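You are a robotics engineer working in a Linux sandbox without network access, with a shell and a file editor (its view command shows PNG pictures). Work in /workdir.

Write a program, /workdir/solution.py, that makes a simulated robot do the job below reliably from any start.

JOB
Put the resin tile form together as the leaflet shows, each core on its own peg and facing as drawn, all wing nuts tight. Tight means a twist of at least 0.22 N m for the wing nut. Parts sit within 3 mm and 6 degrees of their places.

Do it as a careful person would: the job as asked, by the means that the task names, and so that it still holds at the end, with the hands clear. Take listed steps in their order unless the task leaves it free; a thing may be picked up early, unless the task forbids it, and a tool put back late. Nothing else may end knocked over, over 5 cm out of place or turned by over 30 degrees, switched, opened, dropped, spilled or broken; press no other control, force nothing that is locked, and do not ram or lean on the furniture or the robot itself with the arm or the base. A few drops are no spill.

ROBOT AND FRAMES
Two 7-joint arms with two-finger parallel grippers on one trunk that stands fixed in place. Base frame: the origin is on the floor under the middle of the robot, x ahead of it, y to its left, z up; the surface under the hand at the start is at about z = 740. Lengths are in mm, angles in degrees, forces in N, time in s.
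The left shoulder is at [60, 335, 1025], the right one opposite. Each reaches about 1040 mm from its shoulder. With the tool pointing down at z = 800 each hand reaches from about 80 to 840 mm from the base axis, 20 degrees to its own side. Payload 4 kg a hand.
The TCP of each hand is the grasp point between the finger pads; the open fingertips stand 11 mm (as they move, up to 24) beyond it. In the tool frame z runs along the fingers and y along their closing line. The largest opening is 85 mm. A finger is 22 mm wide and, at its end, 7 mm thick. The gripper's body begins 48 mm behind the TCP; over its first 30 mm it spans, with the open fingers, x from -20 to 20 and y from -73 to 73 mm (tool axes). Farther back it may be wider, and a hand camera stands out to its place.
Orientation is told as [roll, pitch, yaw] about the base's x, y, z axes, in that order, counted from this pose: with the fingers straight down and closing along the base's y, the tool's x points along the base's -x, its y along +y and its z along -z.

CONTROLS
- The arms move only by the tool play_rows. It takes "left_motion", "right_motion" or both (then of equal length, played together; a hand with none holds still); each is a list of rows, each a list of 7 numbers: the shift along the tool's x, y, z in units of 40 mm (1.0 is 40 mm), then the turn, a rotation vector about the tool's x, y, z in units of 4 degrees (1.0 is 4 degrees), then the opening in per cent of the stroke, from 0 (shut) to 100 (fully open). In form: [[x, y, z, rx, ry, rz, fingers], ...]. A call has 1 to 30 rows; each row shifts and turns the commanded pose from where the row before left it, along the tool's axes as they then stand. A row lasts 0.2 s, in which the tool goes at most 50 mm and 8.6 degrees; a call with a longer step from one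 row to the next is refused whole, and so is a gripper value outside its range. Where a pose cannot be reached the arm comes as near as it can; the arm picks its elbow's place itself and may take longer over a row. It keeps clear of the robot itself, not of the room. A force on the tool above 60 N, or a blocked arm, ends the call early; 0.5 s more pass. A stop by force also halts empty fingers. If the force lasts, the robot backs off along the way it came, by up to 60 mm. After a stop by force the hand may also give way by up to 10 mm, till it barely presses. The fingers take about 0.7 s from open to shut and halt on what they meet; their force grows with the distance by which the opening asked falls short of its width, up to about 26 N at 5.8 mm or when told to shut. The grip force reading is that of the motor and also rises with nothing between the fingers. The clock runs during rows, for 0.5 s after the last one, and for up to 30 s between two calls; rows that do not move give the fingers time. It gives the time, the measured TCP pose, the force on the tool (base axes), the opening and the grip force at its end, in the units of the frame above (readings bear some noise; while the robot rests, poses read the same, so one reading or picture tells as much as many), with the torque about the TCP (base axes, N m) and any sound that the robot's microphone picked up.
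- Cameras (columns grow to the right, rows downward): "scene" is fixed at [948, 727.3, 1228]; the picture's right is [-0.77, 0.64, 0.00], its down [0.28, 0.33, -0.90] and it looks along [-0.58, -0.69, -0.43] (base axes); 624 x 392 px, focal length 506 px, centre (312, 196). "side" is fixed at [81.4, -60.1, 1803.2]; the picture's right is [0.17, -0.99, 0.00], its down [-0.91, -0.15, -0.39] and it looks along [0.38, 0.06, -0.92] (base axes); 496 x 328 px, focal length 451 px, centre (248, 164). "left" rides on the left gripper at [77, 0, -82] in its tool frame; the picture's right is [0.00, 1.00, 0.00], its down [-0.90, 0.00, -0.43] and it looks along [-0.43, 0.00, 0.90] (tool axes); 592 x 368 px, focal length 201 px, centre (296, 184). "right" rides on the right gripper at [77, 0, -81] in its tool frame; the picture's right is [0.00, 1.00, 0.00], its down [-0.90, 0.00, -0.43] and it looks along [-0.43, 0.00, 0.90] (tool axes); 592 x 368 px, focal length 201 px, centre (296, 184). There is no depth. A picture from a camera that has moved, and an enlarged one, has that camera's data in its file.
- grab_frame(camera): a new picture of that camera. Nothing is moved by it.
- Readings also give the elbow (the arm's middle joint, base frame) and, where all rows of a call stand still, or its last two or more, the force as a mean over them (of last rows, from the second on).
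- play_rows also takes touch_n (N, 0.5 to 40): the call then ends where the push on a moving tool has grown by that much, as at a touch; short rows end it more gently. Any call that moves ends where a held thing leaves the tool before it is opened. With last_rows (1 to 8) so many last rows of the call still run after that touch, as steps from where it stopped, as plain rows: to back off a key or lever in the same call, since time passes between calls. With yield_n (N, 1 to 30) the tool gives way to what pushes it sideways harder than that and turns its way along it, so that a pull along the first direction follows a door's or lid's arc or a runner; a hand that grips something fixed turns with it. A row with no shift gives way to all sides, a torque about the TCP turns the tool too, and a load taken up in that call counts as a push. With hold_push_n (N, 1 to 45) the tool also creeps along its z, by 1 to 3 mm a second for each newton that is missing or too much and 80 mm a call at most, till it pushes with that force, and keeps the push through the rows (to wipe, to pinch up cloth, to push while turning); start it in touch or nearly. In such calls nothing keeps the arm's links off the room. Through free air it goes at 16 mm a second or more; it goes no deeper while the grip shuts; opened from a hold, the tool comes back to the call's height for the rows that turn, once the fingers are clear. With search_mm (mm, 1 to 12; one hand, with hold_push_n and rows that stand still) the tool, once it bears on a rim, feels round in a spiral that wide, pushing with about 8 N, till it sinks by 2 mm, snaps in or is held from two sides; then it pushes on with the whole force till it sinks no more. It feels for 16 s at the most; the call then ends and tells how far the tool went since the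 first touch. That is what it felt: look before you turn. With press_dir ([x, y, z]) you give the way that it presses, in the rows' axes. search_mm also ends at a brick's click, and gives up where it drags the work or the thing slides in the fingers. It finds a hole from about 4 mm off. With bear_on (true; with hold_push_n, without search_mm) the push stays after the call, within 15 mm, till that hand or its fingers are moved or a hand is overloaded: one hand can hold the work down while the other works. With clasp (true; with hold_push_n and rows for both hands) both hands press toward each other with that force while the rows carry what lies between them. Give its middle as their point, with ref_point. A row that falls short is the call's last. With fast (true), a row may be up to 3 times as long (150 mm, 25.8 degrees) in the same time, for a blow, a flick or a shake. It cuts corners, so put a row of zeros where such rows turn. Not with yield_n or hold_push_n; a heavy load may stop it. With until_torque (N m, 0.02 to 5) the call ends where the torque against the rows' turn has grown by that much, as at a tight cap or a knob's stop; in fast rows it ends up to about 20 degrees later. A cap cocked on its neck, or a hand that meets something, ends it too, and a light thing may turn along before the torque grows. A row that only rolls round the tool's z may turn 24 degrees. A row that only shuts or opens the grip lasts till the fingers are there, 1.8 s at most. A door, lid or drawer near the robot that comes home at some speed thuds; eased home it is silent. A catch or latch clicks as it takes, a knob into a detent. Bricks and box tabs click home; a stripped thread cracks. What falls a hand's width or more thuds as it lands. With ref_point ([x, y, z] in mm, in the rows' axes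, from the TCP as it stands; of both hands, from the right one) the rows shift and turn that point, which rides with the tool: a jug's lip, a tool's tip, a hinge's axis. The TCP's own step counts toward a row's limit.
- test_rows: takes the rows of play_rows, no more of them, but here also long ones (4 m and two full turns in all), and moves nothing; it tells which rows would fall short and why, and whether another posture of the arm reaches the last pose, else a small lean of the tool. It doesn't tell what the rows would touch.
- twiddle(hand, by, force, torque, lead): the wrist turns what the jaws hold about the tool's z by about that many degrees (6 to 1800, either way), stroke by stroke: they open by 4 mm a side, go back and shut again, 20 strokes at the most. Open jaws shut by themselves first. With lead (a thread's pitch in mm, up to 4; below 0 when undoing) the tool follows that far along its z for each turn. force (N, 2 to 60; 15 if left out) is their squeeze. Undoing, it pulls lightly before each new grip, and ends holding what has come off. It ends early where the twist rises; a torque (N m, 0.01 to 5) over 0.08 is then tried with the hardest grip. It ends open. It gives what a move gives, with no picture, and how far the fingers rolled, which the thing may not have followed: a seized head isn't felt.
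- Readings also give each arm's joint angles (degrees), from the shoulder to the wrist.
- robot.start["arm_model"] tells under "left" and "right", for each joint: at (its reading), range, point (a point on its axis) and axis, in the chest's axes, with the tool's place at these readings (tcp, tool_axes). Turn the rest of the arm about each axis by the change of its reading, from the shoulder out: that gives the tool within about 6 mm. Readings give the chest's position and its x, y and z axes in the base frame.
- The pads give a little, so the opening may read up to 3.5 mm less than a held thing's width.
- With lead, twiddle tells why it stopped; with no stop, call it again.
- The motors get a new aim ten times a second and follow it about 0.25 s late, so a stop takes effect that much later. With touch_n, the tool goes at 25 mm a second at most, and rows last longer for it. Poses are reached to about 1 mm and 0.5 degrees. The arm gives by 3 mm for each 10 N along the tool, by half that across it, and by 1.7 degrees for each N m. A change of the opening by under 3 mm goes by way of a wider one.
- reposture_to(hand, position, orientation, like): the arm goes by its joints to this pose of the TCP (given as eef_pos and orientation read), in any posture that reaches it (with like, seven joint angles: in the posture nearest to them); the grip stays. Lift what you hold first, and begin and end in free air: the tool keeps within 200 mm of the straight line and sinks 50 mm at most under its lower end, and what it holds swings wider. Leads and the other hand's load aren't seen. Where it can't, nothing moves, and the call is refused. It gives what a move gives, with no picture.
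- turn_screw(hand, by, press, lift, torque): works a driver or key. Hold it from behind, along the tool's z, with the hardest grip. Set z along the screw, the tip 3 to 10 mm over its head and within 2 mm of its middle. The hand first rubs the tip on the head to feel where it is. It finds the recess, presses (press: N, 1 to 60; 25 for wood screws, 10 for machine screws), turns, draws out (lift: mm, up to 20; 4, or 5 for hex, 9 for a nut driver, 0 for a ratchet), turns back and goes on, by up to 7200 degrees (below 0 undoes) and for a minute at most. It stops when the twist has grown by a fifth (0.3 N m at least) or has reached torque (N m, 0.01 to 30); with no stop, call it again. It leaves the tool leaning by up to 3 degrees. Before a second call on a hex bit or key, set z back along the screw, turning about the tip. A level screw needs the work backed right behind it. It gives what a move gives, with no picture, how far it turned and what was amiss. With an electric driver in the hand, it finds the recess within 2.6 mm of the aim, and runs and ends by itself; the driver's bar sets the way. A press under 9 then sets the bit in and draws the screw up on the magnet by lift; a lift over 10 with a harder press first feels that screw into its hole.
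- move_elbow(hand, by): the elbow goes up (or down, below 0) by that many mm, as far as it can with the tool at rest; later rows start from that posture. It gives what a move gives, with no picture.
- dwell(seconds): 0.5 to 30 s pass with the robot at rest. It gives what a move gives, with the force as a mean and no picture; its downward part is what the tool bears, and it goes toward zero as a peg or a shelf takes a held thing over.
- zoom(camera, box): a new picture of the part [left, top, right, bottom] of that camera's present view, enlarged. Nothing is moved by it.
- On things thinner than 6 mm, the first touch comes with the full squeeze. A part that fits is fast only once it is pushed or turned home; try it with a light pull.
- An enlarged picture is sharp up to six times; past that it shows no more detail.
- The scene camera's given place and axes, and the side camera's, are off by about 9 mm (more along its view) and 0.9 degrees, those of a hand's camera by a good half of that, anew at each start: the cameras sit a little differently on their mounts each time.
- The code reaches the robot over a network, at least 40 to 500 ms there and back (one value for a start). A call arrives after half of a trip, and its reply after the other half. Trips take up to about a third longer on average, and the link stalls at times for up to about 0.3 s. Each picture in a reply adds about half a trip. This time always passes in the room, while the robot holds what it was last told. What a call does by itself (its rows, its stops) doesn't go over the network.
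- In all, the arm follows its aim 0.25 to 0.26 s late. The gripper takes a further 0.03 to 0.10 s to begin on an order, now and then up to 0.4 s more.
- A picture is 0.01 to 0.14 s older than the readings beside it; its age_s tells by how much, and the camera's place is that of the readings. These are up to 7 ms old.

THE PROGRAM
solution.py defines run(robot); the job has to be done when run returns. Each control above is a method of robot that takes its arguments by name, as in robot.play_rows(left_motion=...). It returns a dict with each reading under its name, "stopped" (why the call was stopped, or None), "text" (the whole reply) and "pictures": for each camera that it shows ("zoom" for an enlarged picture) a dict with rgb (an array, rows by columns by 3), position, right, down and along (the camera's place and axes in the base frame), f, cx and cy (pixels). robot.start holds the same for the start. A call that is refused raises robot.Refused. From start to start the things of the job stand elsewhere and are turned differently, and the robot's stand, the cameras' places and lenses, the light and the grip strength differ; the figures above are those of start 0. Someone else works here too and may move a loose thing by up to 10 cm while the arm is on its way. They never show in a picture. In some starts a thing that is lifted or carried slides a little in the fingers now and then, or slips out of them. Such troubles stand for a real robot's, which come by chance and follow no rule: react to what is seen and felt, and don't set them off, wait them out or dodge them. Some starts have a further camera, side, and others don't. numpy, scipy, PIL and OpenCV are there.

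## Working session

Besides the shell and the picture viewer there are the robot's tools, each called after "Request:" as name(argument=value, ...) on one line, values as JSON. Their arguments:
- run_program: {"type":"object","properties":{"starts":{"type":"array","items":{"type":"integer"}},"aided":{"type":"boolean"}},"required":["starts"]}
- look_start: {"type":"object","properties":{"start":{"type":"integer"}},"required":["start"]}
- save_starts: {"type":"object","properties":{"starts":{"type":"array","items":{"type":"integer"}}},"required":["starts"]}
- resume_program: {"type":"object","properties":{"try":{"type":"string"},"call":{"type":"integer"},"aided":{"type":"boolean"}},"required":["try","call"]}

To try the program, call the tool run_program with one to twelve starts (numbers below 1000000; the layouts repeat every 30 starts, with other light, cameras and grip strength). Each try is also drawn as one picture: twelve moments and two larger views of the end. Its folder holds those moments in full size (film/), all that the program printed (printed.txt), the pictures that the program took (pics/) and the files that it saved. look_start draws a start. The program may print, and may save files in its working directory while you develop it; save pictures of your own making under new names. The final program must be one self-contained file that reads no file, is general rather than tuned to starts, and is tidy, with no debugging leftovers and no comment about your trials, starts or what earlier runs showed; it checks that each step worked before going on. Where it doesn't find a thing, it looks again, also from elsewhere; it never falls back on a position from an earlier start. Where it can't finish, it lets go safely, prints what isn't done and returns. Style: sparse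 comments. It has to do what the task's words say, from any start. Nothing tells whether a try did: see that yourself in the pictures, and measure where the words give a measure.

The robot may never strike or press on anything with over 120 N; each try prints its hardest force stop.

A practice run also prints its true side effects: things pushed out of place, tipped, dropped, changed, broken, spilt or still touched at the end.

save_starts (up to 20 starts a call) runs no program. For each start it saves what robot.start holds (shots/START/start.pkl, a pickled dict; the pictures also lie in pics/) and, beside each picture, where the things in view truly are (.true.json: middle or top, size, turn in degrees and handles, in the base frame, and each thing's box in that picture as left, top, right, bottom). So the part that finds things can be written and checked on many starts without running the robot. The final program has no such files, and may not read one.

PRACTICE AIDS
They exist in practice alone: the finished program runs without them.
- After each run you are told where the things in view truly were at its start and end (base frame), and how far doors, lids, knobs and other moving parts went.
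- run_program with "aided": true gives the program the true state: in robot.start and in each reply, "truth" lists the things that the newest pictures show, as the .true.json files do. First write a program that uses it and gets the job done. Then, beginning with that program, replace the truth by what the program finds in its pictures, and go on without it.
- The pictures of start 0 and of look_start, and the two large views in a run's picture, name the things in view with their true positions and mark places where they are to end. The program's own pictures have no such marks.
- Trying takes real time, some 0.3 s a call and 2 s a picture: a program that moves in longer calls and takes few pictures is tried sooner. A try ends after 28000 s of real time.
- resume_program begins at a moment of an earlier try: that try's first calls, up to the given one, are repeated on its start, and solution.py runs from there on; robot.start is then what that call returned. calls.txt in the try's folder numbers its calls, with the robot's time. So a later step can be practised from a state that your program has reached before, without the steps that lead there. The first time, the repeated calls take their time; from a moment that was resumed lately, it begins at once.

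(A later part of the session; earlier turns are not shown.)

```bash
cd /workdir && ls && wc -l src/*.py && ls runs/ && cat src/h_job.py
```

```text
build.py
lib0.py
lib1.py
pics
runs
shots
solution.py
src
start0
tmp
   92 src/a_head.py
  233 src/b_shapes.py
  193 src/c_arm.py
  334 src/d_vision.py
  253 src/e_planner.py
  267 src/f_bench.py
  189 src/g_hands.py
  219 src/h_job.py
   74 src/z_debug.py
 1854 total
003_start0
004_start0
005_start0
006_start0
007_start0
008_start0
009_start0
010_start30
010_start60
011_start29
012_start0
012_start1
012_start10
012_start11
012_start12
012_start14
012_start15
012_start17
012_start19
012_start2
012_start4
012_start8
013_start0
013_start1
013_start14
013_start17
013_start3
013_start4

# ---------------------------------------------------------------- the job

ATTEMPTS = 12
WINGS = 33.6
NUT_SEAT = 53
TIGHT = 0.33


class Assembly(Handler):
    def goals(self, thing, place, arm=None):
        """The poses in which the thing may go to its place, and the kind of turn that each is."""
        shape = thing.shape
        if len(thing.tried) >= shape.keys:
            thing.tried.clear()
            thing.misses += 1
        turns = np.array(spins(Z, 12)) if shape is NUT else shape.symmetries
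        goals, kinds = self.plate.T @ place @ pose(R=turns), np.arange(len(turns)) % shape.keys
        wanted = ~np.isin(kinds, list(thing.tried))
        if shape is NUT and arm:
            wanted &= np.abs(arm.posture(goals @ arm.grasp)[3] + 70) < 35
        return goals[wanted], kinds[wanted]

    def sits(self, thing, place, tolerance):
        T = inverse(self.plate.T @ place) @ thing.T
        if thing.shape is NUT:
            return np.hypot(*T[:2, 3]) < tolerance and -3 < T[2, 3] < 14 and angle(T[:3, 2], Z) < 12
        distance, turned = thing.offset(self.plate.T @ place)
        return distance < tolerance and turned < min(5, 250 / thing.shape.radius)

    def choose(self, shape, place, attempt):
        """A loose part of this shape; first of all one that is on the plate already."""
        if not self.loose(shape):
            self.discover(shape, self.scan(0.25 * (-1) ** attempt))
        if not self.loose(shape):
            raise Trouble('it is nowhere to be seen')

        def rank(thing):
            x, y, z = apply(inverse(self.plate.T), thing.centre)
            return not (abs(x) < 70 and abs(y) < 150 and z > 0), thing.moves == 0, np.hypot(x - place[0, 3], y - place[1, 3])
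        return min(self.loose(shape), key=rank)

    def insert(self, arm, goal, entry):
        """Returns whether the held thing went all the way down."""
        thing = arm.held
        short = self.lower(arm, goal, entry, 2.5 if thing.shape.radius > 40 else 4, 2.5)
        if thing.shape is NUT:
            return self.start_thread(arm, goal, short)
        may_search = short < entry - 5 or (thing.shape is not WALL and (thing.shape.keys == 1 or thing.misses))
        if short > 1.5 and may_search:
            arm.feel_for_hole()
            short = arm.load[2, 3] - goal[2, 3]
            log('searched', P(inverse(goal) @ arm.load), F(arm), arm.reading['stopped'])  #dbg
        if short < 1.5 and thing.shape is ROUND:
            self.centre_turn(arm, goal)
        return short < 1.5

    def centre_turn(self, arm, goal):
        """Turns a core that looks the same all round to the middle of the play on its peg."""
        start, ends = arm.tool, []
        for sense in (1, -1):
            arm.spin(goal[:3, 3], 22 * sense, 1.5, until_torque=0.06)
            ends.append(turn_vector(arm.tool[:3, :3] @ start[:3, :3].T)[2])
        log('play', ends)  #dbg
        arm.spin(goal[:3, 3], (ends[0] - ends[1]) / 2, 3)

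    def start_thread(self, arm, goal, short):
        """Turns the nut under light pressure till it is down over the stud's tip."""
        for searching in (False, True):
            if searching:
                arm.feel_for_hole()
                log('searched', P(inverse(goal) @ arm.load), F(arm), arm.reading['stopped'])  #dbg
            arm.spin(arm.load[:3, 3], -90, 8, hold_push_n=4, until_torque=0.15)
            log('thread', P(inverse(goal) @ arm.load), F(arm), arm.reading['stopped'])  #dbg
            if arm.load[2, 3] - goal[2, 3] < 10.5:
                return True
        return False

    def seat(self, arm, place, entry):
        """Brings the held thing to its place; returns whether it was then seen to sit there."""
        thing, shape = arm.held, arm.held.shape
        for _ in range(shape.keys + 2):
            goals, kinds = self.goals(thing, place, arm)
            plan = self.bring(arm, lambda planner: planner.goal_targets(goals))
            if not plan.arm:
                break
            log('goal', plan.choice, plan.cost, P(plan.target @ arm.grasp))  #dbg
            if self.insert(arm, plan.target, entry):
                self.release(arm)
                views = arm.pictures(shape, thing.T, 8)
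                start = thing.T if shape is NUT else plan.target
                seen = fit(shape, start, views, self.others(thing), (1.5, 1), FLAT)
                log('confirm', seen.score, P(inverse(plan.target) @ seen.T), truth(seen), pic=(views, [seen], self.others(thing)))  #dbg
                thing.T = seen.T if seen.score > 0.5 else thing.T
                return seen.score > 0.5 and self.sits(thing, place, 1.8)
            thing.tried.add(kinds[plan.choice])
            arm.go(shifted(arm.aim, (entry + 10 + plan.target[2, 3] - arm.load[2, 3]) * Z), step=8)
        self.put_down(arm)
        self.measure_form()
        return False

    def attempt(self, thing, place, entry):
        """Brings a thing to its place, or nearer to where that can be done; returns whether it sits."""
        self.inspect(thing)
        if self.sits(thing, place, 2.7):
            return True
        plan = self.planner(thing).plan(self.goals(thing, place)[0])
        if not plan.arm:
            self.drag(thing)
            return False
        log('plan', plan.arm.name, plan.cost, plan.choice, 'grasp', P(plan.grasp), plan.width, 'tool', P(thing.T @ plan.grasp))  #dbg
        self.pick(thing, plan)
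        arm = plan.arm
        if plan.choice is None:
            if nearest_rest(thing.shape, plan.target)[1] > 10 and (thing.shape is WALL or thing.moves > 1):
                arm = self.hand_over(arm)
            self.put_down(arm)
            return False
        return self.seat(arm, place, entry)

    def install(self, shape, place, entry):
        """entry is how far above its place a part first meets its pegs, studs or grooves."""
        self.shunned.clear()
        for attempt in range(ATTEMPTS):
            log('=====', shape.name, place[:3, 3], attempt)  #dbg
            try:
                self.recover()
                thing = self.choose(shape, place, attempt)
                if self.attempt(thing, place, entry) and (shape is not NUT or self.tighten(thing, place)):
                    self.placed.append(thing)
                    return
            except Trouble as trouble:
                print(f'{shape.name}: {trouble}; trying again')
        raise Trouble(f'a {shape.name} could not be put in its place')

    def tighten(self, nut, place):
        """Screws a nut that is on its stud down by its wings; returns whether it is down and tight."""
        stud = (self.plate.T @ place)[:3, 3]
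        centre = stud + (fingertip(WINGS) - 3) * Z
        arm = min(self.arms, key=lambda arm: arm.reach(pose(centre, tool_turn(ORIGIN, np.arange(0, 360, 30)))).min()
                  + (apart(arm.aim, arm.home)[0] < 20))
        wings = np.degrees(np.arctan2(nut.T[1, 0], nut.T[0, 0]))
        arm.opening, tight = WINGS + 14, False
        for stroke in range(30):
            tools = pose(centre, tool_turn(ORIGIN, wings + np.array([90, -90])))
            tool = tools[np.abs(arm.posture(tools)[3] + 60).argmin()]
            if stroke:
                arm.go(tool, spin=23, fast=True)
            else:
                self.travel(arm, shifted(tool, 30 * Z))
                if arm.feel(tool, Z, range(27, -1, -3), 4):
                    raise Trouble('the fingers met something')
            idle = arm.torque
            arm.grip(0)
            if abs(arm.width - WINGS) > 4:
                log('wings missed', arm.width)  #dbg
                break
            if arm.screw(110 - arm.twist, 22, until_torque=0.1):
                while arm.twist < 150 and not tight and arm.width > WINGS - 4:
                    arm.screw(min(40, 152 - arm.twist), 2, until_torque=max(TIGHT + 0.03 + idle - arm.torque, 0.05))
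                    tight = arm.torque - idle > TIGHT
                    log(' slow', arm.twist, arm.width, idle, F(arm))  #dbg
            log('stroke', stroke, arm.twist, arm.width, P(inverse(self.plate.T @ place) @ arm.tool), F(arm))  #dbg
            wings = lean_and_yaw(arm.tool[:3, :3])[1] + 90
            arm.grip(WINGS + 14)
            if tight:
                break
        arm.grip(WINGS + 14)
        arm.withdraw(STANDOFF)
        nut.T = pose(stud, turn(wings * Z))
        self.inspect(nut)
        log('nut', tight, P(inverse(self.plate.T @ place) @ nut.T))  #dbg
        return tight and np.linalg.norm(nut.centre - stud) < 2.7

    def steps(self, cores):
        """The leaflet's steps in their order: shape, place and entry height of each part."""
        yield LINER, pose(4 * Z, turn(90 * Z)), 18
        self.measure_form()
        for side in (1, -1):
            yield WALL, pose([36 * side, 0, 17], turn(90 * side * Z)), STUD_TOP
        walls = self.placed[-2:]
        self.measure_form(*walls)
        for groove in GROOVES:
            a, b = (apply(inverse(self.plate.T) @ wall.T, [[groove, 0, 0], [-groove, 0, 0]]) for wall in walls)
            a, b = (ends[np.abs(ends[:, 1] - groove).argmin()] for ends in (a, b))
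            yield DIVIDER, pose((a + b) / 2 * [1, 1, 0] + 21 * Z, turn(swing(X, (a - b) * [1, 1, 0]))), 26
        self.measure_form()
        for core, place in cores.items():
            yield core, place, 10
        self.measure_form()
        for side in (1, -1):
            yield BAR, pose([0, 117 * side, 39]), 23
        self.measure_form()
        for x, y in STUDS:
            yield NUT, pose([x, y, NUT_SEAT]), 13

    def clear(self):
        """Lets go of everything and takes the hands away."""
        for step in (self.recover, self.recover, *(functools.partial(self.park, arm) for arm in self.arms)):
            try:
                step()
            except Trouble as trouble:
                print(f'While clearing the hands: {trouble}')

    def report(self):
        missing = collections.Counter(PARTS) - collections.Counter(thing.shape for thing in self.placed)
        parts = ', '.join(f'{count} x {shape.name}' for shape, count in missing.items())
        print(f'Not done: {parts}.' if missing else 'The form is put together and the wing nuts are tight.')


def run(robot):
    assembly = Assembly(robot)
    try:
        for step in assembly.steps(assembly.set_up()):
            assembly.install(*step)
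    except (Trouble, robot.Refused) as trouble:
        print(f'Stopped: {trouble}')
    assembly.clear()
    assembly.report()
```

```bash
cd /workdir && cat src/g_hands.py && cat src/c_arm.py
```

```text
# ---------------------------------------------------------------- handling

STANDOFF = 40


class Handler(Bench):
    """Takes things up and puts them down."""

    def __init__(self, robot):
        super().__init__(robot)
        self.shunned, self.doubted = [], False

    def planner(self, thing):
        return Planner(thing, self.others(thing), self.board.T, self.arms, self.shunned)

    def opening(self, thing, tool, width):
        """The widest useful opening for which there is room."""
        obstacles = Obstacles.of(self.others(thing))
        gap = next((gap for gap in (8, 5) if obstacles.gripper_clearance(tool[None], width, gap)[0] > 2), GAP)
        return min(width + 2 * gap, 85)

    def pick(self, thing, plan):
        arm, shape, others = plan.arm, thing.shape, self.others(thing)
        arm.opening = self.opening(thing, thing.T @ plan.grasp, plan.width)
        self.shunned.append(thing.T @ plan.grasp)
        self.travel(arm, thing.T @ plan.grasp @ pose(-STANDOFF * Z))
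        views = arm.pictures(shape, thing.T, 10)
        T = fit(shape, thing.T, thing.views + views, others, (1,), FLAT).T
        score = rate(shape, T[None], in_sight(shape, T, views, others), 0.7)[0][0]
        log('last look', score, apart(T, thing.T), truth(Thing(shape, T)), pic=(views, [Thing(shape, T)], others))  #dbg
        self.doubted = score < 0.3 and not self.doubted
        if self.doubted:
            self.shunned.pop()
            raise Trouble('it seems to have been moved')
        if score >= 0.3:
            thing.T = T
        self.take_hold(arm, thing, plan)
        self.shunned.pop()
        arm.go(shifted(arm.aim, 15 * Z), step=5)

    def take_hold(self, arm, thing, plan):
        tool, opening = thing.T @ plan.grasp, arm.opening
        distances = [*range(STANDOFF - 4, 6, -4), 6, 4.5, 3, 1.5, 0, 0]
        if arm.feel(tool, -tool[:3, 2], distances, 4):
            log('touched at', P(inverse(tool) @ arm.tool), F(arm))  #dbg
            if apart(tool, arm.tool)[0] > 5:
                arm.withdraw(STANDOFF)
                raise Trouble('the fingers met something')
            arm.withdraw(1 + fingertip(plan.width) - fingertip(opening))
        arm.grip(0)
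        miss = inverse(tool) @ arm.tool
        log('gripped', arm.width, plan.width, P(miss), F(arm))  #dbg
        if not plan.width - 4.5 < arm.width < plan.width + 2:
            arm.grip(opening)
            arm.withdraw(STANDOFF)
            raise Trouble('the fingers did not close on it')
        arm.held, arm.span = thing, plan.width
        arm.grasp = plan.grasp @ pose(miss[:3, 3] * [1, 0, 1], turn(turn_vector(miss[:3, :3]) * Y))

    def check_grasp(self, arm):
        """Measures how the thing lies between the fingers, where it may have slid or turned."""
        shape = arm.held.shape
        if arm.width < arm.span / 3:
            raise Trouble('the fingers are empty')
        views = arm.pictures(shape, arm.load, 10)
        tool = views[0].tool
        T, axes = tool @ inverse(arm.grasp), np.kron(np.eye(2), tool[:3, :3])
        firm, free = (axes @ np.diag([k, 30, k, 30, k, 30]) @ axes.T for k in (3, 0.01))
        found = fit(shape, T, views, (), (0.8,), firm)
        slides = np.array(list(itertools.product(range(-9, 10, 3), [0], range(-3, 13, 3), range(-8, 9))))
        pads = tool @ pose((fingertip(arm.span) - 6) * Z)
        slides = pose(slides[:, :3], turn(slides[:, 3:] * Y * min(200 / shape.radius, 6)))
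        poses, sights = pads @ slides @ inverse(pads) @ T, [(view, shape.sketch) for view in views]
        poses = align(poses[np.argsort(-rate(shape, poses, sights, 1.5)[0])[:60]], sights, (2, 1.5, 1, 1, 0.7), free)
        slid = max([fit(shape, start, views, (), (1,), free)
                    for start in [T, *distinct(shape, poses, rate(shape, poses, sights, 0.7)[0], 4, 1.5)]],
                   key=lambda one: one.evidence)
        log('in hand', arm.width, found.score, D(tool, T, found.T), '| slid', slid.score, D(tool, T, slid.T), truth(Thing(shape, T), tool), pic=(views, [found, slid]))  #dbg
        if slid.score > max(found.score + 0.07, 0.35) and slid.evidence > found.evidence:
            found = slid
        if found.score > 0.25:
            arm.grasp = inverse(found.T) @ tool
        arm.held.T = arm.load

    def bring(self, arm, targets):
        """Carries the held thing to above the best target; returns the plan for it, as the thing then lies in the hand."""
        planner = self.planner(arm.held)
        plan = planner.onward(arm, targets(planner))
        if plan.arm:
            self.travel(arm, self.raised(arm, plan.target @ arm.grasp))
        self.check_grasp(arm)
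        return planner.onward(arm, targets(planner))

    def lower(self, arm, target, entry, force, beyond):
        """Lowers the held thing, slowly where it may touch; returns by how much it stopped short."""
        tool = target @ arm.grasp
        above = shifted(tool, (entry + 4) * Z)
        self.travel(arm, shifted(above, 10 * Z))
        arm.go(above, step=4)
        lag = inverse(arm.tool) @ above
        slow = np.arange(entry + 3, max(entry - 4, 3), -1.2)
        heights = [*slow, *np.arange(entry - 4, 3, -4), *np.arange(3, -beyond - 0.1, -1), -beyond]
        touched = arm.feel(tool @ lag, Z, heights, force)
        log('lowered', touched, 'lag', P(lag), 'at', P(inverse(target) @ arm.load), F(arm))  #dbg
        return arm.load[2, 3] - target[2, 3]

    def release(self, arm):
        thing, arm.held = arm.held, None
        thing.T = arm.load
        arm.grip(self.opening(thing, arm.tool, max(arm.span, arm.width)))
        arm.withdraw(STANDOFF)

    def put_down(self, arm):
        thing = arm.held
        thing.moves += 1
        plan = self.bring(arm, Planner.rest_targets)
        if not plan.arm:
            raise Trouble('there is no place to put it down')
        log('put down', P(inverse(self.board.T) @ plan.target), P(plan.target @ arm.grasp), plan.cost)  #dbg
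        self.lower(arm, plan.target, 8, 3, 1)
        self.release(arm)
        thing.T = self.fallen(thing)

    def fallen(self, thing):
        """Where a thing that was let go probably lies."""
        T = nearest_rest(thing.shape, thing.T)[0]
        return shifted(T, (self.board.centre[2] + MAT - apply(T, thing.shape.corners)[:, 2].min()) * Z)

    def hand_over(self, giver):
        """Passes the held thing to the other hand, which takes it so that it can hold it upright."""
        thing, taker = giver.held, next(arm for arm in self.arms if arm is not giver)
        self.travel(giver, self.raised(giver, giver.aim))
        self.check_grasp(giver)
        for tool, plan in self.planner(thing).meetings(giver, taker):
            if self.try_travel(giver, tool):
                break
        else:
            return giver
        self.check_grasp(giver)
        taker.opening = min(plan.width + 16, 85)
        standoff = thing.T @ plan.grasp @ pose(-STANDOFF * Z)
        way = [standoff @ pose(-90 * Z), standoff]
        log('meeting', P(thing.T), P(tool), P(standoff), plan.cost, P(plan.grasp))  #dbg
        if not taker.can_follow([*way, thing.T @ plan.grasp]):
            log('cannot meet', taker.last)  #dbg
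            self.shunned.append(tool)
            return giver
        taker.go(*way)
        thing.views = giver.pictures(thing.shape, thing.T, 10) + taker.pictures(thing.shape, thing.T, 10)
        seen = fit(thing.shape, thing.T, thing.views, [view.fingers for view in thing.views], stiffness=10 * LOOSE)
        log('meeting seen', seen.score, apart(seen.T, thing.T), pic=(thing.views, [seen]))  #dbg
        thing.T = seen.T
        try:
            self.take_hold(taker, thing, plan)
        except Trouble:
            taker.go(way[0], taker.home)
            raise
        giver.held = None
        giver.grip(min(giver.span + 24, 85))
        giver.go(giver.aim @ pose(-130 * Z), giver.home)
        return taker

    def drag(self, thing):
        """Slides a thing that cannot be gripped where it lies into the open, with the fingertips pressed on it."""
        plan, shift = self.planner(thing).slide()
        if not plan.arm:
            raise Trouble('it can be neither gripped nor slid')
        arm, tool = plan.arm, thing.T @ plan.grasp
        log('drag', P(tool), shift, plan.cost)  #dbg
        arm.opening = 0
        self.travel(arm, shifted(tool, 25 * Z))
        if arm.feel(tool, Z, [22, 18, 14, *range(12, -9, -2)], 3):
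            rows = arm.rows(arm.route([shifted(arm.aim, shift)], 3, 8))
            arm.play(rows, hold_push_n=6, press_dir=[float(v) for v in -tool[2, :3]])
            log('dragged', P(arm.tool), F(arm))  #dbg
            thing.T = shifted(thing.T, shift)
        arm.go(shifted(arm.aim, STANDOFF * Z))

    def recover(self):
        """After trouble: puts down what a hand still holds, and notes where anything else may have fallen."""
        for arm in self.arms:
            if arm.held:
                arm.grip(0)
                if arm.width < arm.span / 3:
                    arm.held.T = arm.load
                    arm.held.T, arm.held = self.fallen(arm.held), None
                else:
                    self.put_down(arm)

# ---------------------------------------------------------------- arms

def camera_pose(picture):
    u, _, v = np.linalg.svd(np.array([picture['right'], picture['down'], picture['along']]).T)
    return pose(picture['position'], u @ v)


class Arm:
    def __init__(self, robot, name):
        self.robot, self.name, self.reading = robot, name, robot.start
        self.side = 1 if name == 'left' else -1
        self.aim, self.opening = self.tool, 85.0
        self.held = self.grasp = self.span = None
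        model = robot.start['arm_model'][name]
        joints = np.array(model['point']) + robot.start['chest position']
        self.shoulder = joints[1]
        self.upper = np.linalg.norm(joints[3] - joints[1])
        self.fore = np.linalg.norm(joints[5] - joints[3])
        self.hand = np.linalg.norm(np.array(model['tcp']) - model['point'][5])
        self.lens = robot.start['pictures'][name]
        self.mount = inverse(self.tool) @ camera_pose(self.lens)
        self.mount_error = np.eye(4)
        self.home = pose([380, self.side * 480, 1030], tool_turn(ORIGIN, self.side * 90))

    def read(self, key):
        return np.array(self.reading[f'{self.name}_{key}'], float)

    @property
    def tool(self):
        R = Rotation.from_euler('xyz', self.read('orientation'), degrees=True).as_matrix()
        return pose(self.read('eef_pos'), R @ DOWN)

    @property
    def width(self):
        return float(self.read('grip_width'))

    @property
    def twist(self):
        return self.side * self.read('joint angles')[6]

    @property
    def torque(self):
        return self.read('wrist_torque')[2]

    def posture(self, tools):
        """Wrist place, spare reach, wrist bend and wrist twist at tool poses, with the elbow up and out."""
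        x, y, z, p = np.moveaxis(tools[..., :3, :], -1, 0)
        wrist = p - self.hand * z
        length, e = np.linalg.norm(wrist - self.shoulder, axis=-1), unit(wrist - self.shoulder)
        spare = np.minimum(self.upper + self.fore - length, length - 270)
        d = np.minimum(length, self.upper + self.fore - 0.1)[..., None]
        along = (self.upper ** 2 - self.fore ** 2 + d ** 2) / (2 * d)
        up = unit(Z - e * e[..., 2:])
        up = unit(up - 0.47 * self.side * np.cross(e, up))
        forearm = e * (d - along) - up * np.sqrt(np.maximum(self.upper ** 2 - along ** 2, 0))
        return wrist, spare, angle(forearm, z), np.degrees(np.arctan2(-(forearm * y).sum(-1), (forearm * x).sum(-1)))

    def strain(self, tools):
        """A cost for nearness to the arm's limits; infinite out of reach."""
        wrist, spare, bend, twist = self.posture(tools)
        reached = ((spare > 5) & (bend > 22) & (bend < 113) & (np.abs(twist) < 160)
                   & ((wrist[..., 0] > 240) | (wrist[..., 2] > 1010)) & (self.side * wrist[..., 1] > -240))
        cost = sum(np.maximum(excess, 0) / 15 for excess in (30 - spare, np.abs(twist) - 135, 40 - bend, bend - 103))
        return np.where(reached, cost, np.inf)

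    def reach(self, tools):
        """The strain of getting to tool poses from above."""
        return np.maximum(self.strain(tools), self.strain(shifted(tools, 110 * Z)))

    def route(self, goals, step, spin):
        """Poses from the present aim through the goals, turning the way that keeps the wrist in its range."""
        poses, twist = [self.aim], self.twist
        for goal in goals:
            (lean0, yaw0), (lean1, yaw1) = lean_and_yaw(poses[-1][:3, :3]), lean_and_yaw(goal[:3, :3])
            yaw = wrap(yaw1 - yaw0)
            if apart(poses[-1], goal)[1] > 10:
                wanted = twist - self.posture(goal)[3]
                yaw = wanted + wrap(yaw - wanted)
            twist -= yaw
            start, shift = poses[-1][:3, 3], goal[:3, 3] - poses[-1][:3, 3]
            count = int(max(np.linalg.norm(shift) / step, (abs(yaw) + np.linalg.norm(lean1 - lean0)) / spin)) + 1
            poses += [pose(start + s * shift, tool_turn(lean0 + s * (lean1 - lean0), yaw0 + s * yaw))
                      for s in np.arange(1, count + 1) / count]
        return np.array(poses)

    def row(self, shift=ORIGIN, spin=ORIGIN):
        return [float(v) for v in (*shift / 40, *spin / 4, min(self.opening / 0.85, 100))]

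    def rows(self, poses):
        return [self.row(T[:3, 3], turn_vector(T[:3, :3])) for T in inverse(poses[:-1]) @ poses[1:]]

    def play(self, rows, **options):
        """Returns whether a touch, a twist or a search cut the rows short; any other stop is trouble."""
        for first in range(0, len(rows), 30):
            batch = rows[first:first + 30]
            self.reading = self.robot.play_rows(**{f'{self.name}_motion': batch}, **options)
            for row in np.array(batch):
                self.aim = self.aim @ pose(40 * row[:3], turn(4 * row[3:6]))
            stopped = self.reading['stopped']
            if stopped or 'hold_push_n' in options or 'commanded pose is now' in self.reading['text']:
                self.aim = self.tool
            if stopped and ('left the tool' in stopped or not {'touch_n', 'until_torque', 'hold_push_n'} & set(options)):
                raise Trouble(stopped)
            if stopped:
                return True
        return False

    def can_follow(self, goals):
        for step, spin in ((100, 20), (200, 40), (400, 80), (800, 160)):
            rows = self.rows(self.route(goals, step, spin))
            if len(rows) <= 30:
                break
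        try:
            text = self.robot.test_rows(**{f'{self.name}_motion': rows})['text']
            self.last = text  #dbg
            if 'every row is in reach' not in text: log('unreachable', P(goals[-1]), np.round(self.posture(goals[-1])[1:]), text[-230:], v=2)  #dbg
            return 'every row is in reach' in text
        except self.robot.Refused:
            return False

    def go(self, *goals, step=30, spin=8, **options):
        return self.play(self.rows(self.route(goals, step, spin)) + [self.row()], **options)

    def feel(self, goal, way, distances, force):
        """Passes through the poses that lie these distances from the goal; returns whether it touched anything."""
        poses = shifted(goal, np.outer(distances, way))
        return self.play(self.rows(np.array([self.aim, *poses])), touch_n=force)

    def withdraw(self, distance):
        self.go(self.aim @ pose(-distance * Z), step=12)

    def feel_for_hole(self):
        self.play([self.row()] * 3, hold_push_n=8, search_mm=3, press_dir=[float(v) for v in -self.tool[2, :3]])

    def spin(self, point, by, step, **options):
        """Turns about the upright line through a point."""
        turns = pose(R=turn(np.outer(np.linspace(0, by, int(abs(by) / step) + 2), Z)))
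        return self.play(self.rows(pose(point) @ turns @ pose(-point) @ self.aim), **options)

    def screw(self, by, step, **options):
        """Turns clockwise about the tool's axis and follows a thread down."""
        count = int(by / step) + 1
        return self.play([self.row(by / count / 240 * Z, by / count * Z)] * count, **options)

    def grip(self, opening):
        self.opening = opening
        self.play([self.row()])

    @property
    def load(self):
        """The pose of the held thing."""
        return self.tool @ inverse(self.grasp)

    @property
    def boxes(self):
        return gripper_boxes(max(self.opening, self.width), 1)

    def lowest(self, tools):
        """The height of the lowest point of the gripper and of what it holds."""
        points = [box_corners(*box) for box in self.boxes]
        points += [apply(inverse(self.grasp), self.held.shape.corners)] if self.held else []
        return (tools[..., 2, :3] @ np.vstack(points).T).min(-1) + tools[..., 2, 3]

    def pixels(self, tools, points):
        to_camera = inverse(tools @ self.mount @ self.mount_error)[..., None, :3, :]
        q = (to_camera[..., :3] @ points[..., None])[..., 0] + to_camera[..., 3]
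        return q[..., :2] / np.maximum(q[..., 2:], 1) * self.lens['f'] + [self.lens['cx'], self.lens['cy']]

    def framing(self, tools, points):
        """A cost for how small the points show; infinite if they are cut off or lie behind the fingers."""
        size = np.array(self.lens['rgb'].shape[1::-1])
        finger_row = self.pixels(np.eye(4), np.array([[11.0, 0, 13]]))[0, 1]
        uv = self.pixels(tools, points)
        free = ((uv > 0) & (uv < [size[0], min(finger_row, size[1])])).all((-1, -2))
        span = np.ptp(uv, axis=-2) / size
        return np.where(free, np.log(span.max(-1) / span.min(-1)), np.inf)

    def picture(self, points):
        """An enlarged picture that takes in the points."""
        size = np.array(self.lens['rgb'].shape[1::-1])
        uv = np.clip(self.pixels(self.tool, points), 0, size)
        half = size / 2 * np.clip((np.ptp(uv, axis=0) / size).max(), 1 / 6, 1)
        middle = np.clip((uv.min(0) + uv.max(0)) / 2, half, size - half)
        box = [float(v) for v in (*(middle - half), *(middle + half))]
        return View(self.robot.zoom(camera=self.name, box=box)['pictures']['zoom'], self)


    def pictures(self, shape, T, margin):
        """Pictures of a shape at about this pose, of a long one in two halves."""
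        low, high = shape.bounds + [[-margin], [margin]]
        halves = [(low, high)] if shape.radius < 100 else [(low, high * [0.1, 1, 1]), (low * [0.1, 1, 1], high)]
        return [self.picture(apply(T, box_corners(*half))) for half in halves]
```

```bash
cd /workdir && cat src/a_head.py src/b_shapes.py
```

```text
"""Assembles the resin tile form: liner, walls, dividers, cores, clamp bars, wing nuts.

Poses are 4x4 matrices, lengths mm, angles degrees. The form's frame lies in the middle of the
base plate's top, x towards its back, y along its length.
"""
import collections
import functools
import itertools

import cv2
import numpy as np
from scipy import ndimage
from scipy.optimize import least_squares
from scipy.spatial import ConvexHull
from scipy.spatial.transform import Rotation

X, Y, Z = np.eye(3)
ORIGIN = np.zeros(3)
DOWN = np.diag([-1.0, 1.0, -1.0])
inverse = np.linalg.inv


class Trouble(Exception):
    """A step did not work out; it may be tried again."""


# ---------------------------------------------------------------- geometry

def unit(v):
    v = np.asarray(v, float)
    return v / np.maximum(np.linalg.norm(v, axis=-1, keepdims=True), 1e-9)


def turn(vector):
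    vector = np.array(vector, float)
    return Rotation.from_rotvec(vector.reshape(-1, 3), degrees=True).as_matrix().reshape(*vector.shape, 3)


def turn_vector(R):
    return Rotation.from_matrix(R).as_rotvec(degrees=True)


def pose(p=(0, 0, 0), R=np.eye(3)):
    T = np.zeros((*np.broadcast_shapes(np.shape(p)[:-1], np.shape(R)[:-2]), 4, 4))
    T[..., :3, :3], T[..., :3, 3], T[..., 3, 3] = R, p, 1
    return T


def apply(T, points):
    return np.asarray(points, float) @ T[:3, :3].T + T[:3, 3]


def shifted(T, by):
    return pose(T[..., :3, 3] + by, T[..., :3, :3])


def angle(a, b):
    return np.degrees(np.arccos(np.clip((unit(a) * unit(b)).sum(-1), -1, 1)))


def apart(A, B):
    """The distance and the angle between poses."""
    cosine = ((A[..., :3, :3] * B[..., :3, :3]).sum((-1, -2)) - 1) / 2
    return np.linalg.norm(A[..., :3, 3] - B[..., :3, 3], axis=-1), np.degrees(np.arccos(np.clip(cosine, -1, 1)))


def wrap(degrees):
    return (degrees + 180) % 360 - 180


def heading(degrees):
    return np.array([np.cos(np.radians(degrees)), np.sin(np.radians(degrees)), 0.0])


def swing(a, b):
    """The rotation vector of the shortest turn from direction a to b."""
    return unit(np.cross(a, b)) * angle(a, b)[..., None]


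def lean_and_yaw(R):
    lean = swing(-Z, R[:, 2])
    level = turn(-lean) @ R @ DOWN
    return lean, np.degrees(np.arctan2(level[1, 0], level[0, 0]))


def tool_turn(lean, yaw):
    return turn(lean) @ turn(np.multiply.outer(yaw, Z)) @ DOWN


def box_corners(low, high):
    return np.array(list(itertools.product(*zip(low, high))), float)


# ---------------------------------------------------------------- shapes

def circle(radius, x=0.0, y=0.0, sides=24):
    return np.array([radius * heading(a)[:2] + [x, y] for a in np.arange(sides) * 360 / sides])


def rectangle(length, width, x=0.0, y=0.0):
    return np.array([[1, 1], [-1, 1], [-1, -1], [1, -1]]) * [length / 2, width / 2] + [x, y]


def lifted(outline, z):
    return np.column_stack([outline, np.full(len(outline), float(z))])


def spins(axis, count):
    return [turn(axis * 360 * k / count) for k in range(count)]


class Prism:
    """An outline, anticlockwise, drawn out along z, with holes or prints on its ends and a bevelled top."""

    def __init__(self, outline, low, high, top_marks=(), bottom_marks=(), bevel=0.0, worth=(0.5, 1, 1), frame=np.eye(4)):
        self.top, self.bottom, self.marks = lifted(outline, high), lifted(outline, low), (top_marks, bottom_marks)
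        self.bevel, self.worth, self.frame = bevel, np.array(worth), frame
        local = np.vstack([self.top, self.bottom])
        self.corners = apply(frame, local)
        self.planes = np.unique(ConvexHull(self.corners).equations.round(6), axis=0)
        self.box = frame @ pose((local.min(0) + local.max(0)) / 2)
        self.half = np.ptp(local, axis=0) / 2

    def depth(self, points):
        """How far the points lie outside its hull; below zero inside."""
        return (points @ self.planes[:, :3].T + self.planes[:, 3]).max(-1)

    def edges(self):
        """Two ends, two face normals, and what the edge counts with both faces, the first or the second in sight."""
        def rim(loop, first, second, worth):
            return zip(loop, np.roll(loop, -1, 0), *np.broadcast_arrays(first, second, worth, loop)[:3])

        def outward(loop):
            return unit(np.cross(np.roll(loop, -1, 0) - loop, Z))

        sides, shoulder = outward(self.top), self.top - self.bevel * Z
        before, sharp, smooth = np.roll(sides, 1, 0), self.worth, self.worth * [0, 1, 1]
        yield from rim(self.bottom, -Z, sides, sharp)
        if self.bevel:
            inset = self.bevel * (sides + before) / (1 + (sides * before).sum(1, keepdims=True))
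            yield from rim(self.top - inset, Z, unit(sides + Z), sharp)
            yield from rim(shoulder, unit(sides + Z), sides, smooth)
        else:
            yield from rim(self.top, Z, sides, sharp)
        for marks, end, cap in zip(self.marks, (self.top, self.bottom), (Z, -Z)):
            for mark in marks:
                loop = lifted(mark, end[0, 2])
                yield from rim(loop, cap, -outward(loop), (2, 2, 0))
        for a, b, first, second in zip(self.bottom, shoulder, before, sides):
            bulging = sharp if angle(first, second) > 35 and not self.bevel else smooth
            yield a, b, first, second, bulging if np.cross(first, second)[2] > 0 else (0.3, 0, 0)


Pinch = collections.namedtuple('Pinch', 'axis width middle half offsets penalty', defaults=((0,), 0))


class Shape:
    """prisms give the edges, solids the convex pieces, rests the ways it can lie (the right one first).

    A pinch is a pair of faces to hold it by; topples is the lean from which it still falls into a rest.
    keys counts the turns that look alike although the hidden square socket differs.
    """

    def __init__(self, name, prisms, solids=None, colour=None, symmetries=(np.eye(3),), rests=(np.eye(3),),
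                 pinches=(), topples=0, keys=1):
        self.name, self.prisms, self.solids, self.colour = name, prisms, solids or prisms, colour
        self.symmetries, self.rests = np.array(symmetries), np.array(rests)
        self.pinches, self.topples, self.keys = pinches, topples, keys
        corners = np.vstack([solid.corners for solid in self.solids])
        self.corners = corners[ConvexHull(corners).vertices]
        self.radius, self.bounds = np.linalg.norm(corners, axis=1).max(), np.array([corners.min(0), corners.max(0)])
        self.inside = 0.6 * self.solids[0].corners + 0.4 * self.solids[0].corners.mean(0)

    def edges(self):
        """Samples of the edges: point, direction, two face normals, worth."""
        samples = []
        for prism in self.prisms:
            R = prism.frame[:3, :3]
            for a, b, first, second, worth in prism.edges():
                length = np.linalg.norm(b - a)
                count = int(length / (1.2 + self.radius / 30)) + 1
                samples += [(apply(prism.frame, a + (b - a) * (k + 0.5) / count), R @ unit(b - a), R @ first,
                             R @ second, np.multiply(worth, length / count)) for k in range(count)]
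        edges = np.array(samples)
        for solid in self.solids if len(self.prisms) > 1 else ():
            edges = edges[solid.depth(edges[:, 0]) > -0.5]
        return edges

    def sketch(self):
        """Fewer samples that stand for all of them."""
        count = int(np.clip(2 * self.radius, 100, 200))
        worth = self.edges[:, 4].sum(1) * np.sqrt(1.001 - (self.edges[:, 2] * self.edges[:, 3]).sum(1))
        chosen = np.searchsorted(np.cumsum(worth), (np.arange(count) + 0.5) * worth.sum() / count)
        sketch = self.edges[chosen]
        sketch[:, 4] *= worth.sum() / count / worth[chosen, None]
        return sketch


class Thing:
    def __init__(self, shape, T, score=0.0, evidence=0.0):
        self.shape, self.T, self.score, self.evidence = shape, T, score, evidence
        self.views, self.tried, self.moves, self.misses = [], set(), 0, 0

    def adopt(self, found):
        """Takes over a measured pose, keeping track of which of its like sides is which."""
        twins = found.T @ pose(R=self.shape.symmetries)
        self.T, self.score = twins[apart(twins, self.T)[1].argmin()], found.score

    def offset(self, T):
        """How far it is from this pose, in distance and angle, like sides taken as the same."""
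        distances, angles = apart(T @ pose(R=self.shape.symmetries), self.T)
        return distances[0], 0.0 if self.shape is ROUND and angles.min() < 9 else angles.min()

    @property
    def centre(self):
        return self.T[:3, 3]

    @property
    def corners(self):
        return apply(self.T, self.shape.corners)


def block(x, y, z):
    return Prism(rectangle(x[1] - x[0], y[1] - y[0], np.mean(x), np.mean(y)), *z)


FLIPS = [np.eye(3), turn(180 * X), turn(180 * Y), turn(180 * Z)]
PEGS = (75, 25, -25, -75)
GROOVES = (100, 50, 0, -50, -100)
STUDS = [(x, y) for y in (117, -117) for x in (36, -36)]
TABLE, MAT, STUD_TOP = -30, -15, 57

stripes = [rectangle(8.4, 70.4, -52, y) for y in (75.1, -75.1)]
PLATE = Shape('base plate',
              [Prism(rectangle(119.4, 279.4), MAT, 0, stripes, worth=(0, 0.15, 0.15))]
              + [Prism(rectangle(7.8, 7.8, 0, y), 0, 18, bevel=1.15, worth=(3, 1, 1)) for y in PEGS]
              + [Prism(circle(2.8, x, y, 16), 0, STUD_TOP, bevel=0.7, worth=(4, 1, 1)) for x, y in STUDS],
              colour='grey')

BOARD = Shape('board', [block((-180, 140), (-420, 420), (TABLE, MAT)), block((33, 117), (-387, -191), (MAT, -7)),
                        block((-126, 86), (288, 342), (MAT, -8))]
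              + [block(x, (-105, 105), (MAT, -7)) for x in ((-71.5, -61.5), (61.5, 71.5))]
              + [block((-45, 45), y, (MAT, -7)) for y in ((-151.5, -141.5), (141.5, 151.5))])

TABLETOP = Shape('table', [block((-900, 900), (-1500, 1500), (TABLE - 200, TABLE))])

PLAN, PLAN_SCALE = np.array([133.8, -104.7, 0]), 0.434
prints = [rectangle(121, 51.8, *PLAN[:2])] + [rectangle(*size, 0, -11.7) for size in ((401, 88), (134, 263), (401, 263))]
LEAFLET = Shape('leaflet', [Prism(rectangle(420, 301.5), -4, 0, prints, worth=(1, 1, 0))], rests=[turn(60 * X)])

liner_holes = [rectangle(9.7, 9.7, x) for x in PEGS]
LINER = Shape('liner', [Prism(rectangle(212, 54), -3.7, 3.7, liner_holes, liner_holes)], colour='pink',
              symmetries=FLIPS, pinches=[Pinch(Y, 54, ORIGIN, (20, 0, 4), (0, 40))], topples=30)

wall_holes = [circle(3.6, x) for x in (117, -117)]
wall_outline = [(-129.9, 8), (-129.9, -8), (129.9, -8), (129.9, 8)] + [
    (x + dx, y) for x in GROOVES for dx, y in ((3.7, 8), (3.7, 3), (-3.7, 3), (-3.7, 8))]
WALL = Shape('wall', [Prism(wall_outline, -16.6, 16.6, wall_holes, wall_holes)], colour='grey',
             symmetries=spins(Y, 2), rests=[np.eye(3), turn(90 * X), turn(-90 * X)], topples=12,
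             pinches=[Pinch(Y, 16, ORIGIN, (20, 0, 17), (0, 25, -25, 50, -50, 75, -75)),
                      Pinch(Z, 34, ORIGIN, (20, 8, 0), (0, 40, -40, 80, -80))])

DIVIDER = Shape('divider', [Prism(rectangle(63.8, 5.9), -12.8, 12.8)], colour='grey', symmetries=FLIPS,
                rests=[np.eye(3), turn(90 * X)], topples=0,
                pinches=[Pinch(Y, 6, ORIGIN, (16, 0, 13), (0, 16)), Pinch(X, 64, ORIGIN, (0, 3, 13)),
                         Pinch(Z, 26, ORIGIN, (12, 3, 0), (0, 20))])

bar_holes = [circle(4.05, x) for x in (36, -36)]
bar_outline = [3 * heading(90 * k + a)[:2] + c for k, c in enumerate(rectangle(93.6, 15.6)) for a in (0, 30, 60, 90)]
BAR = Shape('clamp bar', [Prism(bar_outline, -4.85, 4.85, bar_holes, bar_holes)], symmetries=FLIPS,
            rests=[np.eye(3), turn(90 * X)], topples=40,
            pinches=[Pinch(Y, 22, ORIGIN, (13, 0, 5), (0, 18, -18, 35, -35)),
                     Pinch(Z, 10, ORIGIN, (13, 11, 0), (0, 35, -35))])

wing = [(5.8, 0.6), (6.9, -5.7), (15.1, -2), (16.6, 3.1), (16.8, 6.6), (15.6, 8.5), (12.1, 8.9), (8.6, 7.9)]
NUT = Shape('wing nut',
            [Prism(circle(7.5), -9, -1, [], [circle(3.3)]),
             Prism(circle(5.5, sides=12), -2, 0, [circle(3.3)], worth=(0, 0.3, 0.3))]
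            + [Prism(wing, -1.65, 1.65, frame=pose(R=R @ turn(90 * X))) for R in spins(Z, 2)],
            symmetries=spins(Z, 2), rests=[np.eye(3), turn(121 * X)], topples=36,
            pinches=[Pinch(Y, 15, -5 * Z, (0, 0, 4)), Pinch(X, 33.6, 5 * Z, (0, 1.5, 2.5))])


def core(colour, outline, sides, lies, pinches, solids=None):
    prisms = [Prism(outline, -19.8, 19.8, bottom_marks=[rectangle(9.2, 9.2)])]
    rests = [np.eye(3)] + [turn(90 * Y) @ turn(Z * a) for a in lies] + [turn(180 * X)]
    pinches = pinches + [Pinch(Z, 40, ORIGIN, (7, 7, 0))]
    return Shape(f'{colour} core', prisms, solids, colour, spins(Z, sides), rests, pinches, 8, sides // np.gcd(sides, 4))


triangle = [R[:2, :2] @ (14.65, y) for R in spins(Z, 3) for y in (-1.75, 1.75)]
cross = [R[:2, :2] @ p for R in spins(Z, 4) for p in ((13.8, -6.8), (13.8, 6.8), (6.8, 6.8))]
TRIANGLE = core('red', triangle, 3, [60, 180, 300],
                [Pinch(X, 23.5, 2.9 * X, (0, 1.7, 20)), Pinch(Y, 27.1, -5.8 * X, (0, 0, 20), penalty=2)])
ROUND = core('green', circle(13), 24, [0, 30, 60], [Pinch(Y, 26, ORIGIN, (0, 0, 20))])
DIAMOND = core('yellow', circle(15.4, sides=4), 4, [45], [Pinch(heading(45), 22, ORIGIN, (8, 8, 20))],
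               [Prism(rectangle(21.8, 21.8), -19.8, 19.8, frame=pose(R=turn(45 * Z)))])
CROSS = core('blue', cross, 4, [0, 45],
             [Pinch(Y, 27.6, ORIGIN, (6.8, 0, 20)), Pinch(heading(45), 29.1, ORIGIN, (0, 0, 20), penalty=1)],
             [Prism(rectangle(*size), -19.8, 19.8) for size in ((27.6, 13.6), (13.6, 27.6))])
CORES = [TRIANGLE, ROUND, DIAMOND, CROSS]


def fingertip(width):
    """How far the fingertips stand beyond the TCP at this opening."""
    return np.sqrt(57.15 ** 2 - (width / 2 - 5.2) ** 2) - 32.7


def gripper_boxes(width, gap=0.0):
    """Low and high corners in the tool frame, the four of the fingers first; gap opens each finger further."""
    tip, inner, outer = fingertip(width), width / 2, width / 2 + gap
    finger = np.array([[(-11, inner, tip - 38), (11, outer + 7.5, tip)],
                       [(-7.5, inner, tip - 46), (7.5, outer + 14.3, tip - 6.5)]])
    links = max(outer + 34, 68)
    return np.vstack([finger, np.sort(finger * [1, -1, 1], axis=1),
                      [[(-21, -links, -98), (21, links, fingertip(2 * outer) - 42)],
                       [(-56, -20, -123), (0, 20, -81)], [(60, -28, -120), (101, 28, -78)],
                       [(-42, -46, -168), (81, 46, -100)], [(-49, -49, -360), (49, 49, -160)]]])


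@functools.lru_cache
def fingers(width):
    return Shape('fingers', [block(*box.T) for box in gripper_boxes(width)[:4]])
```

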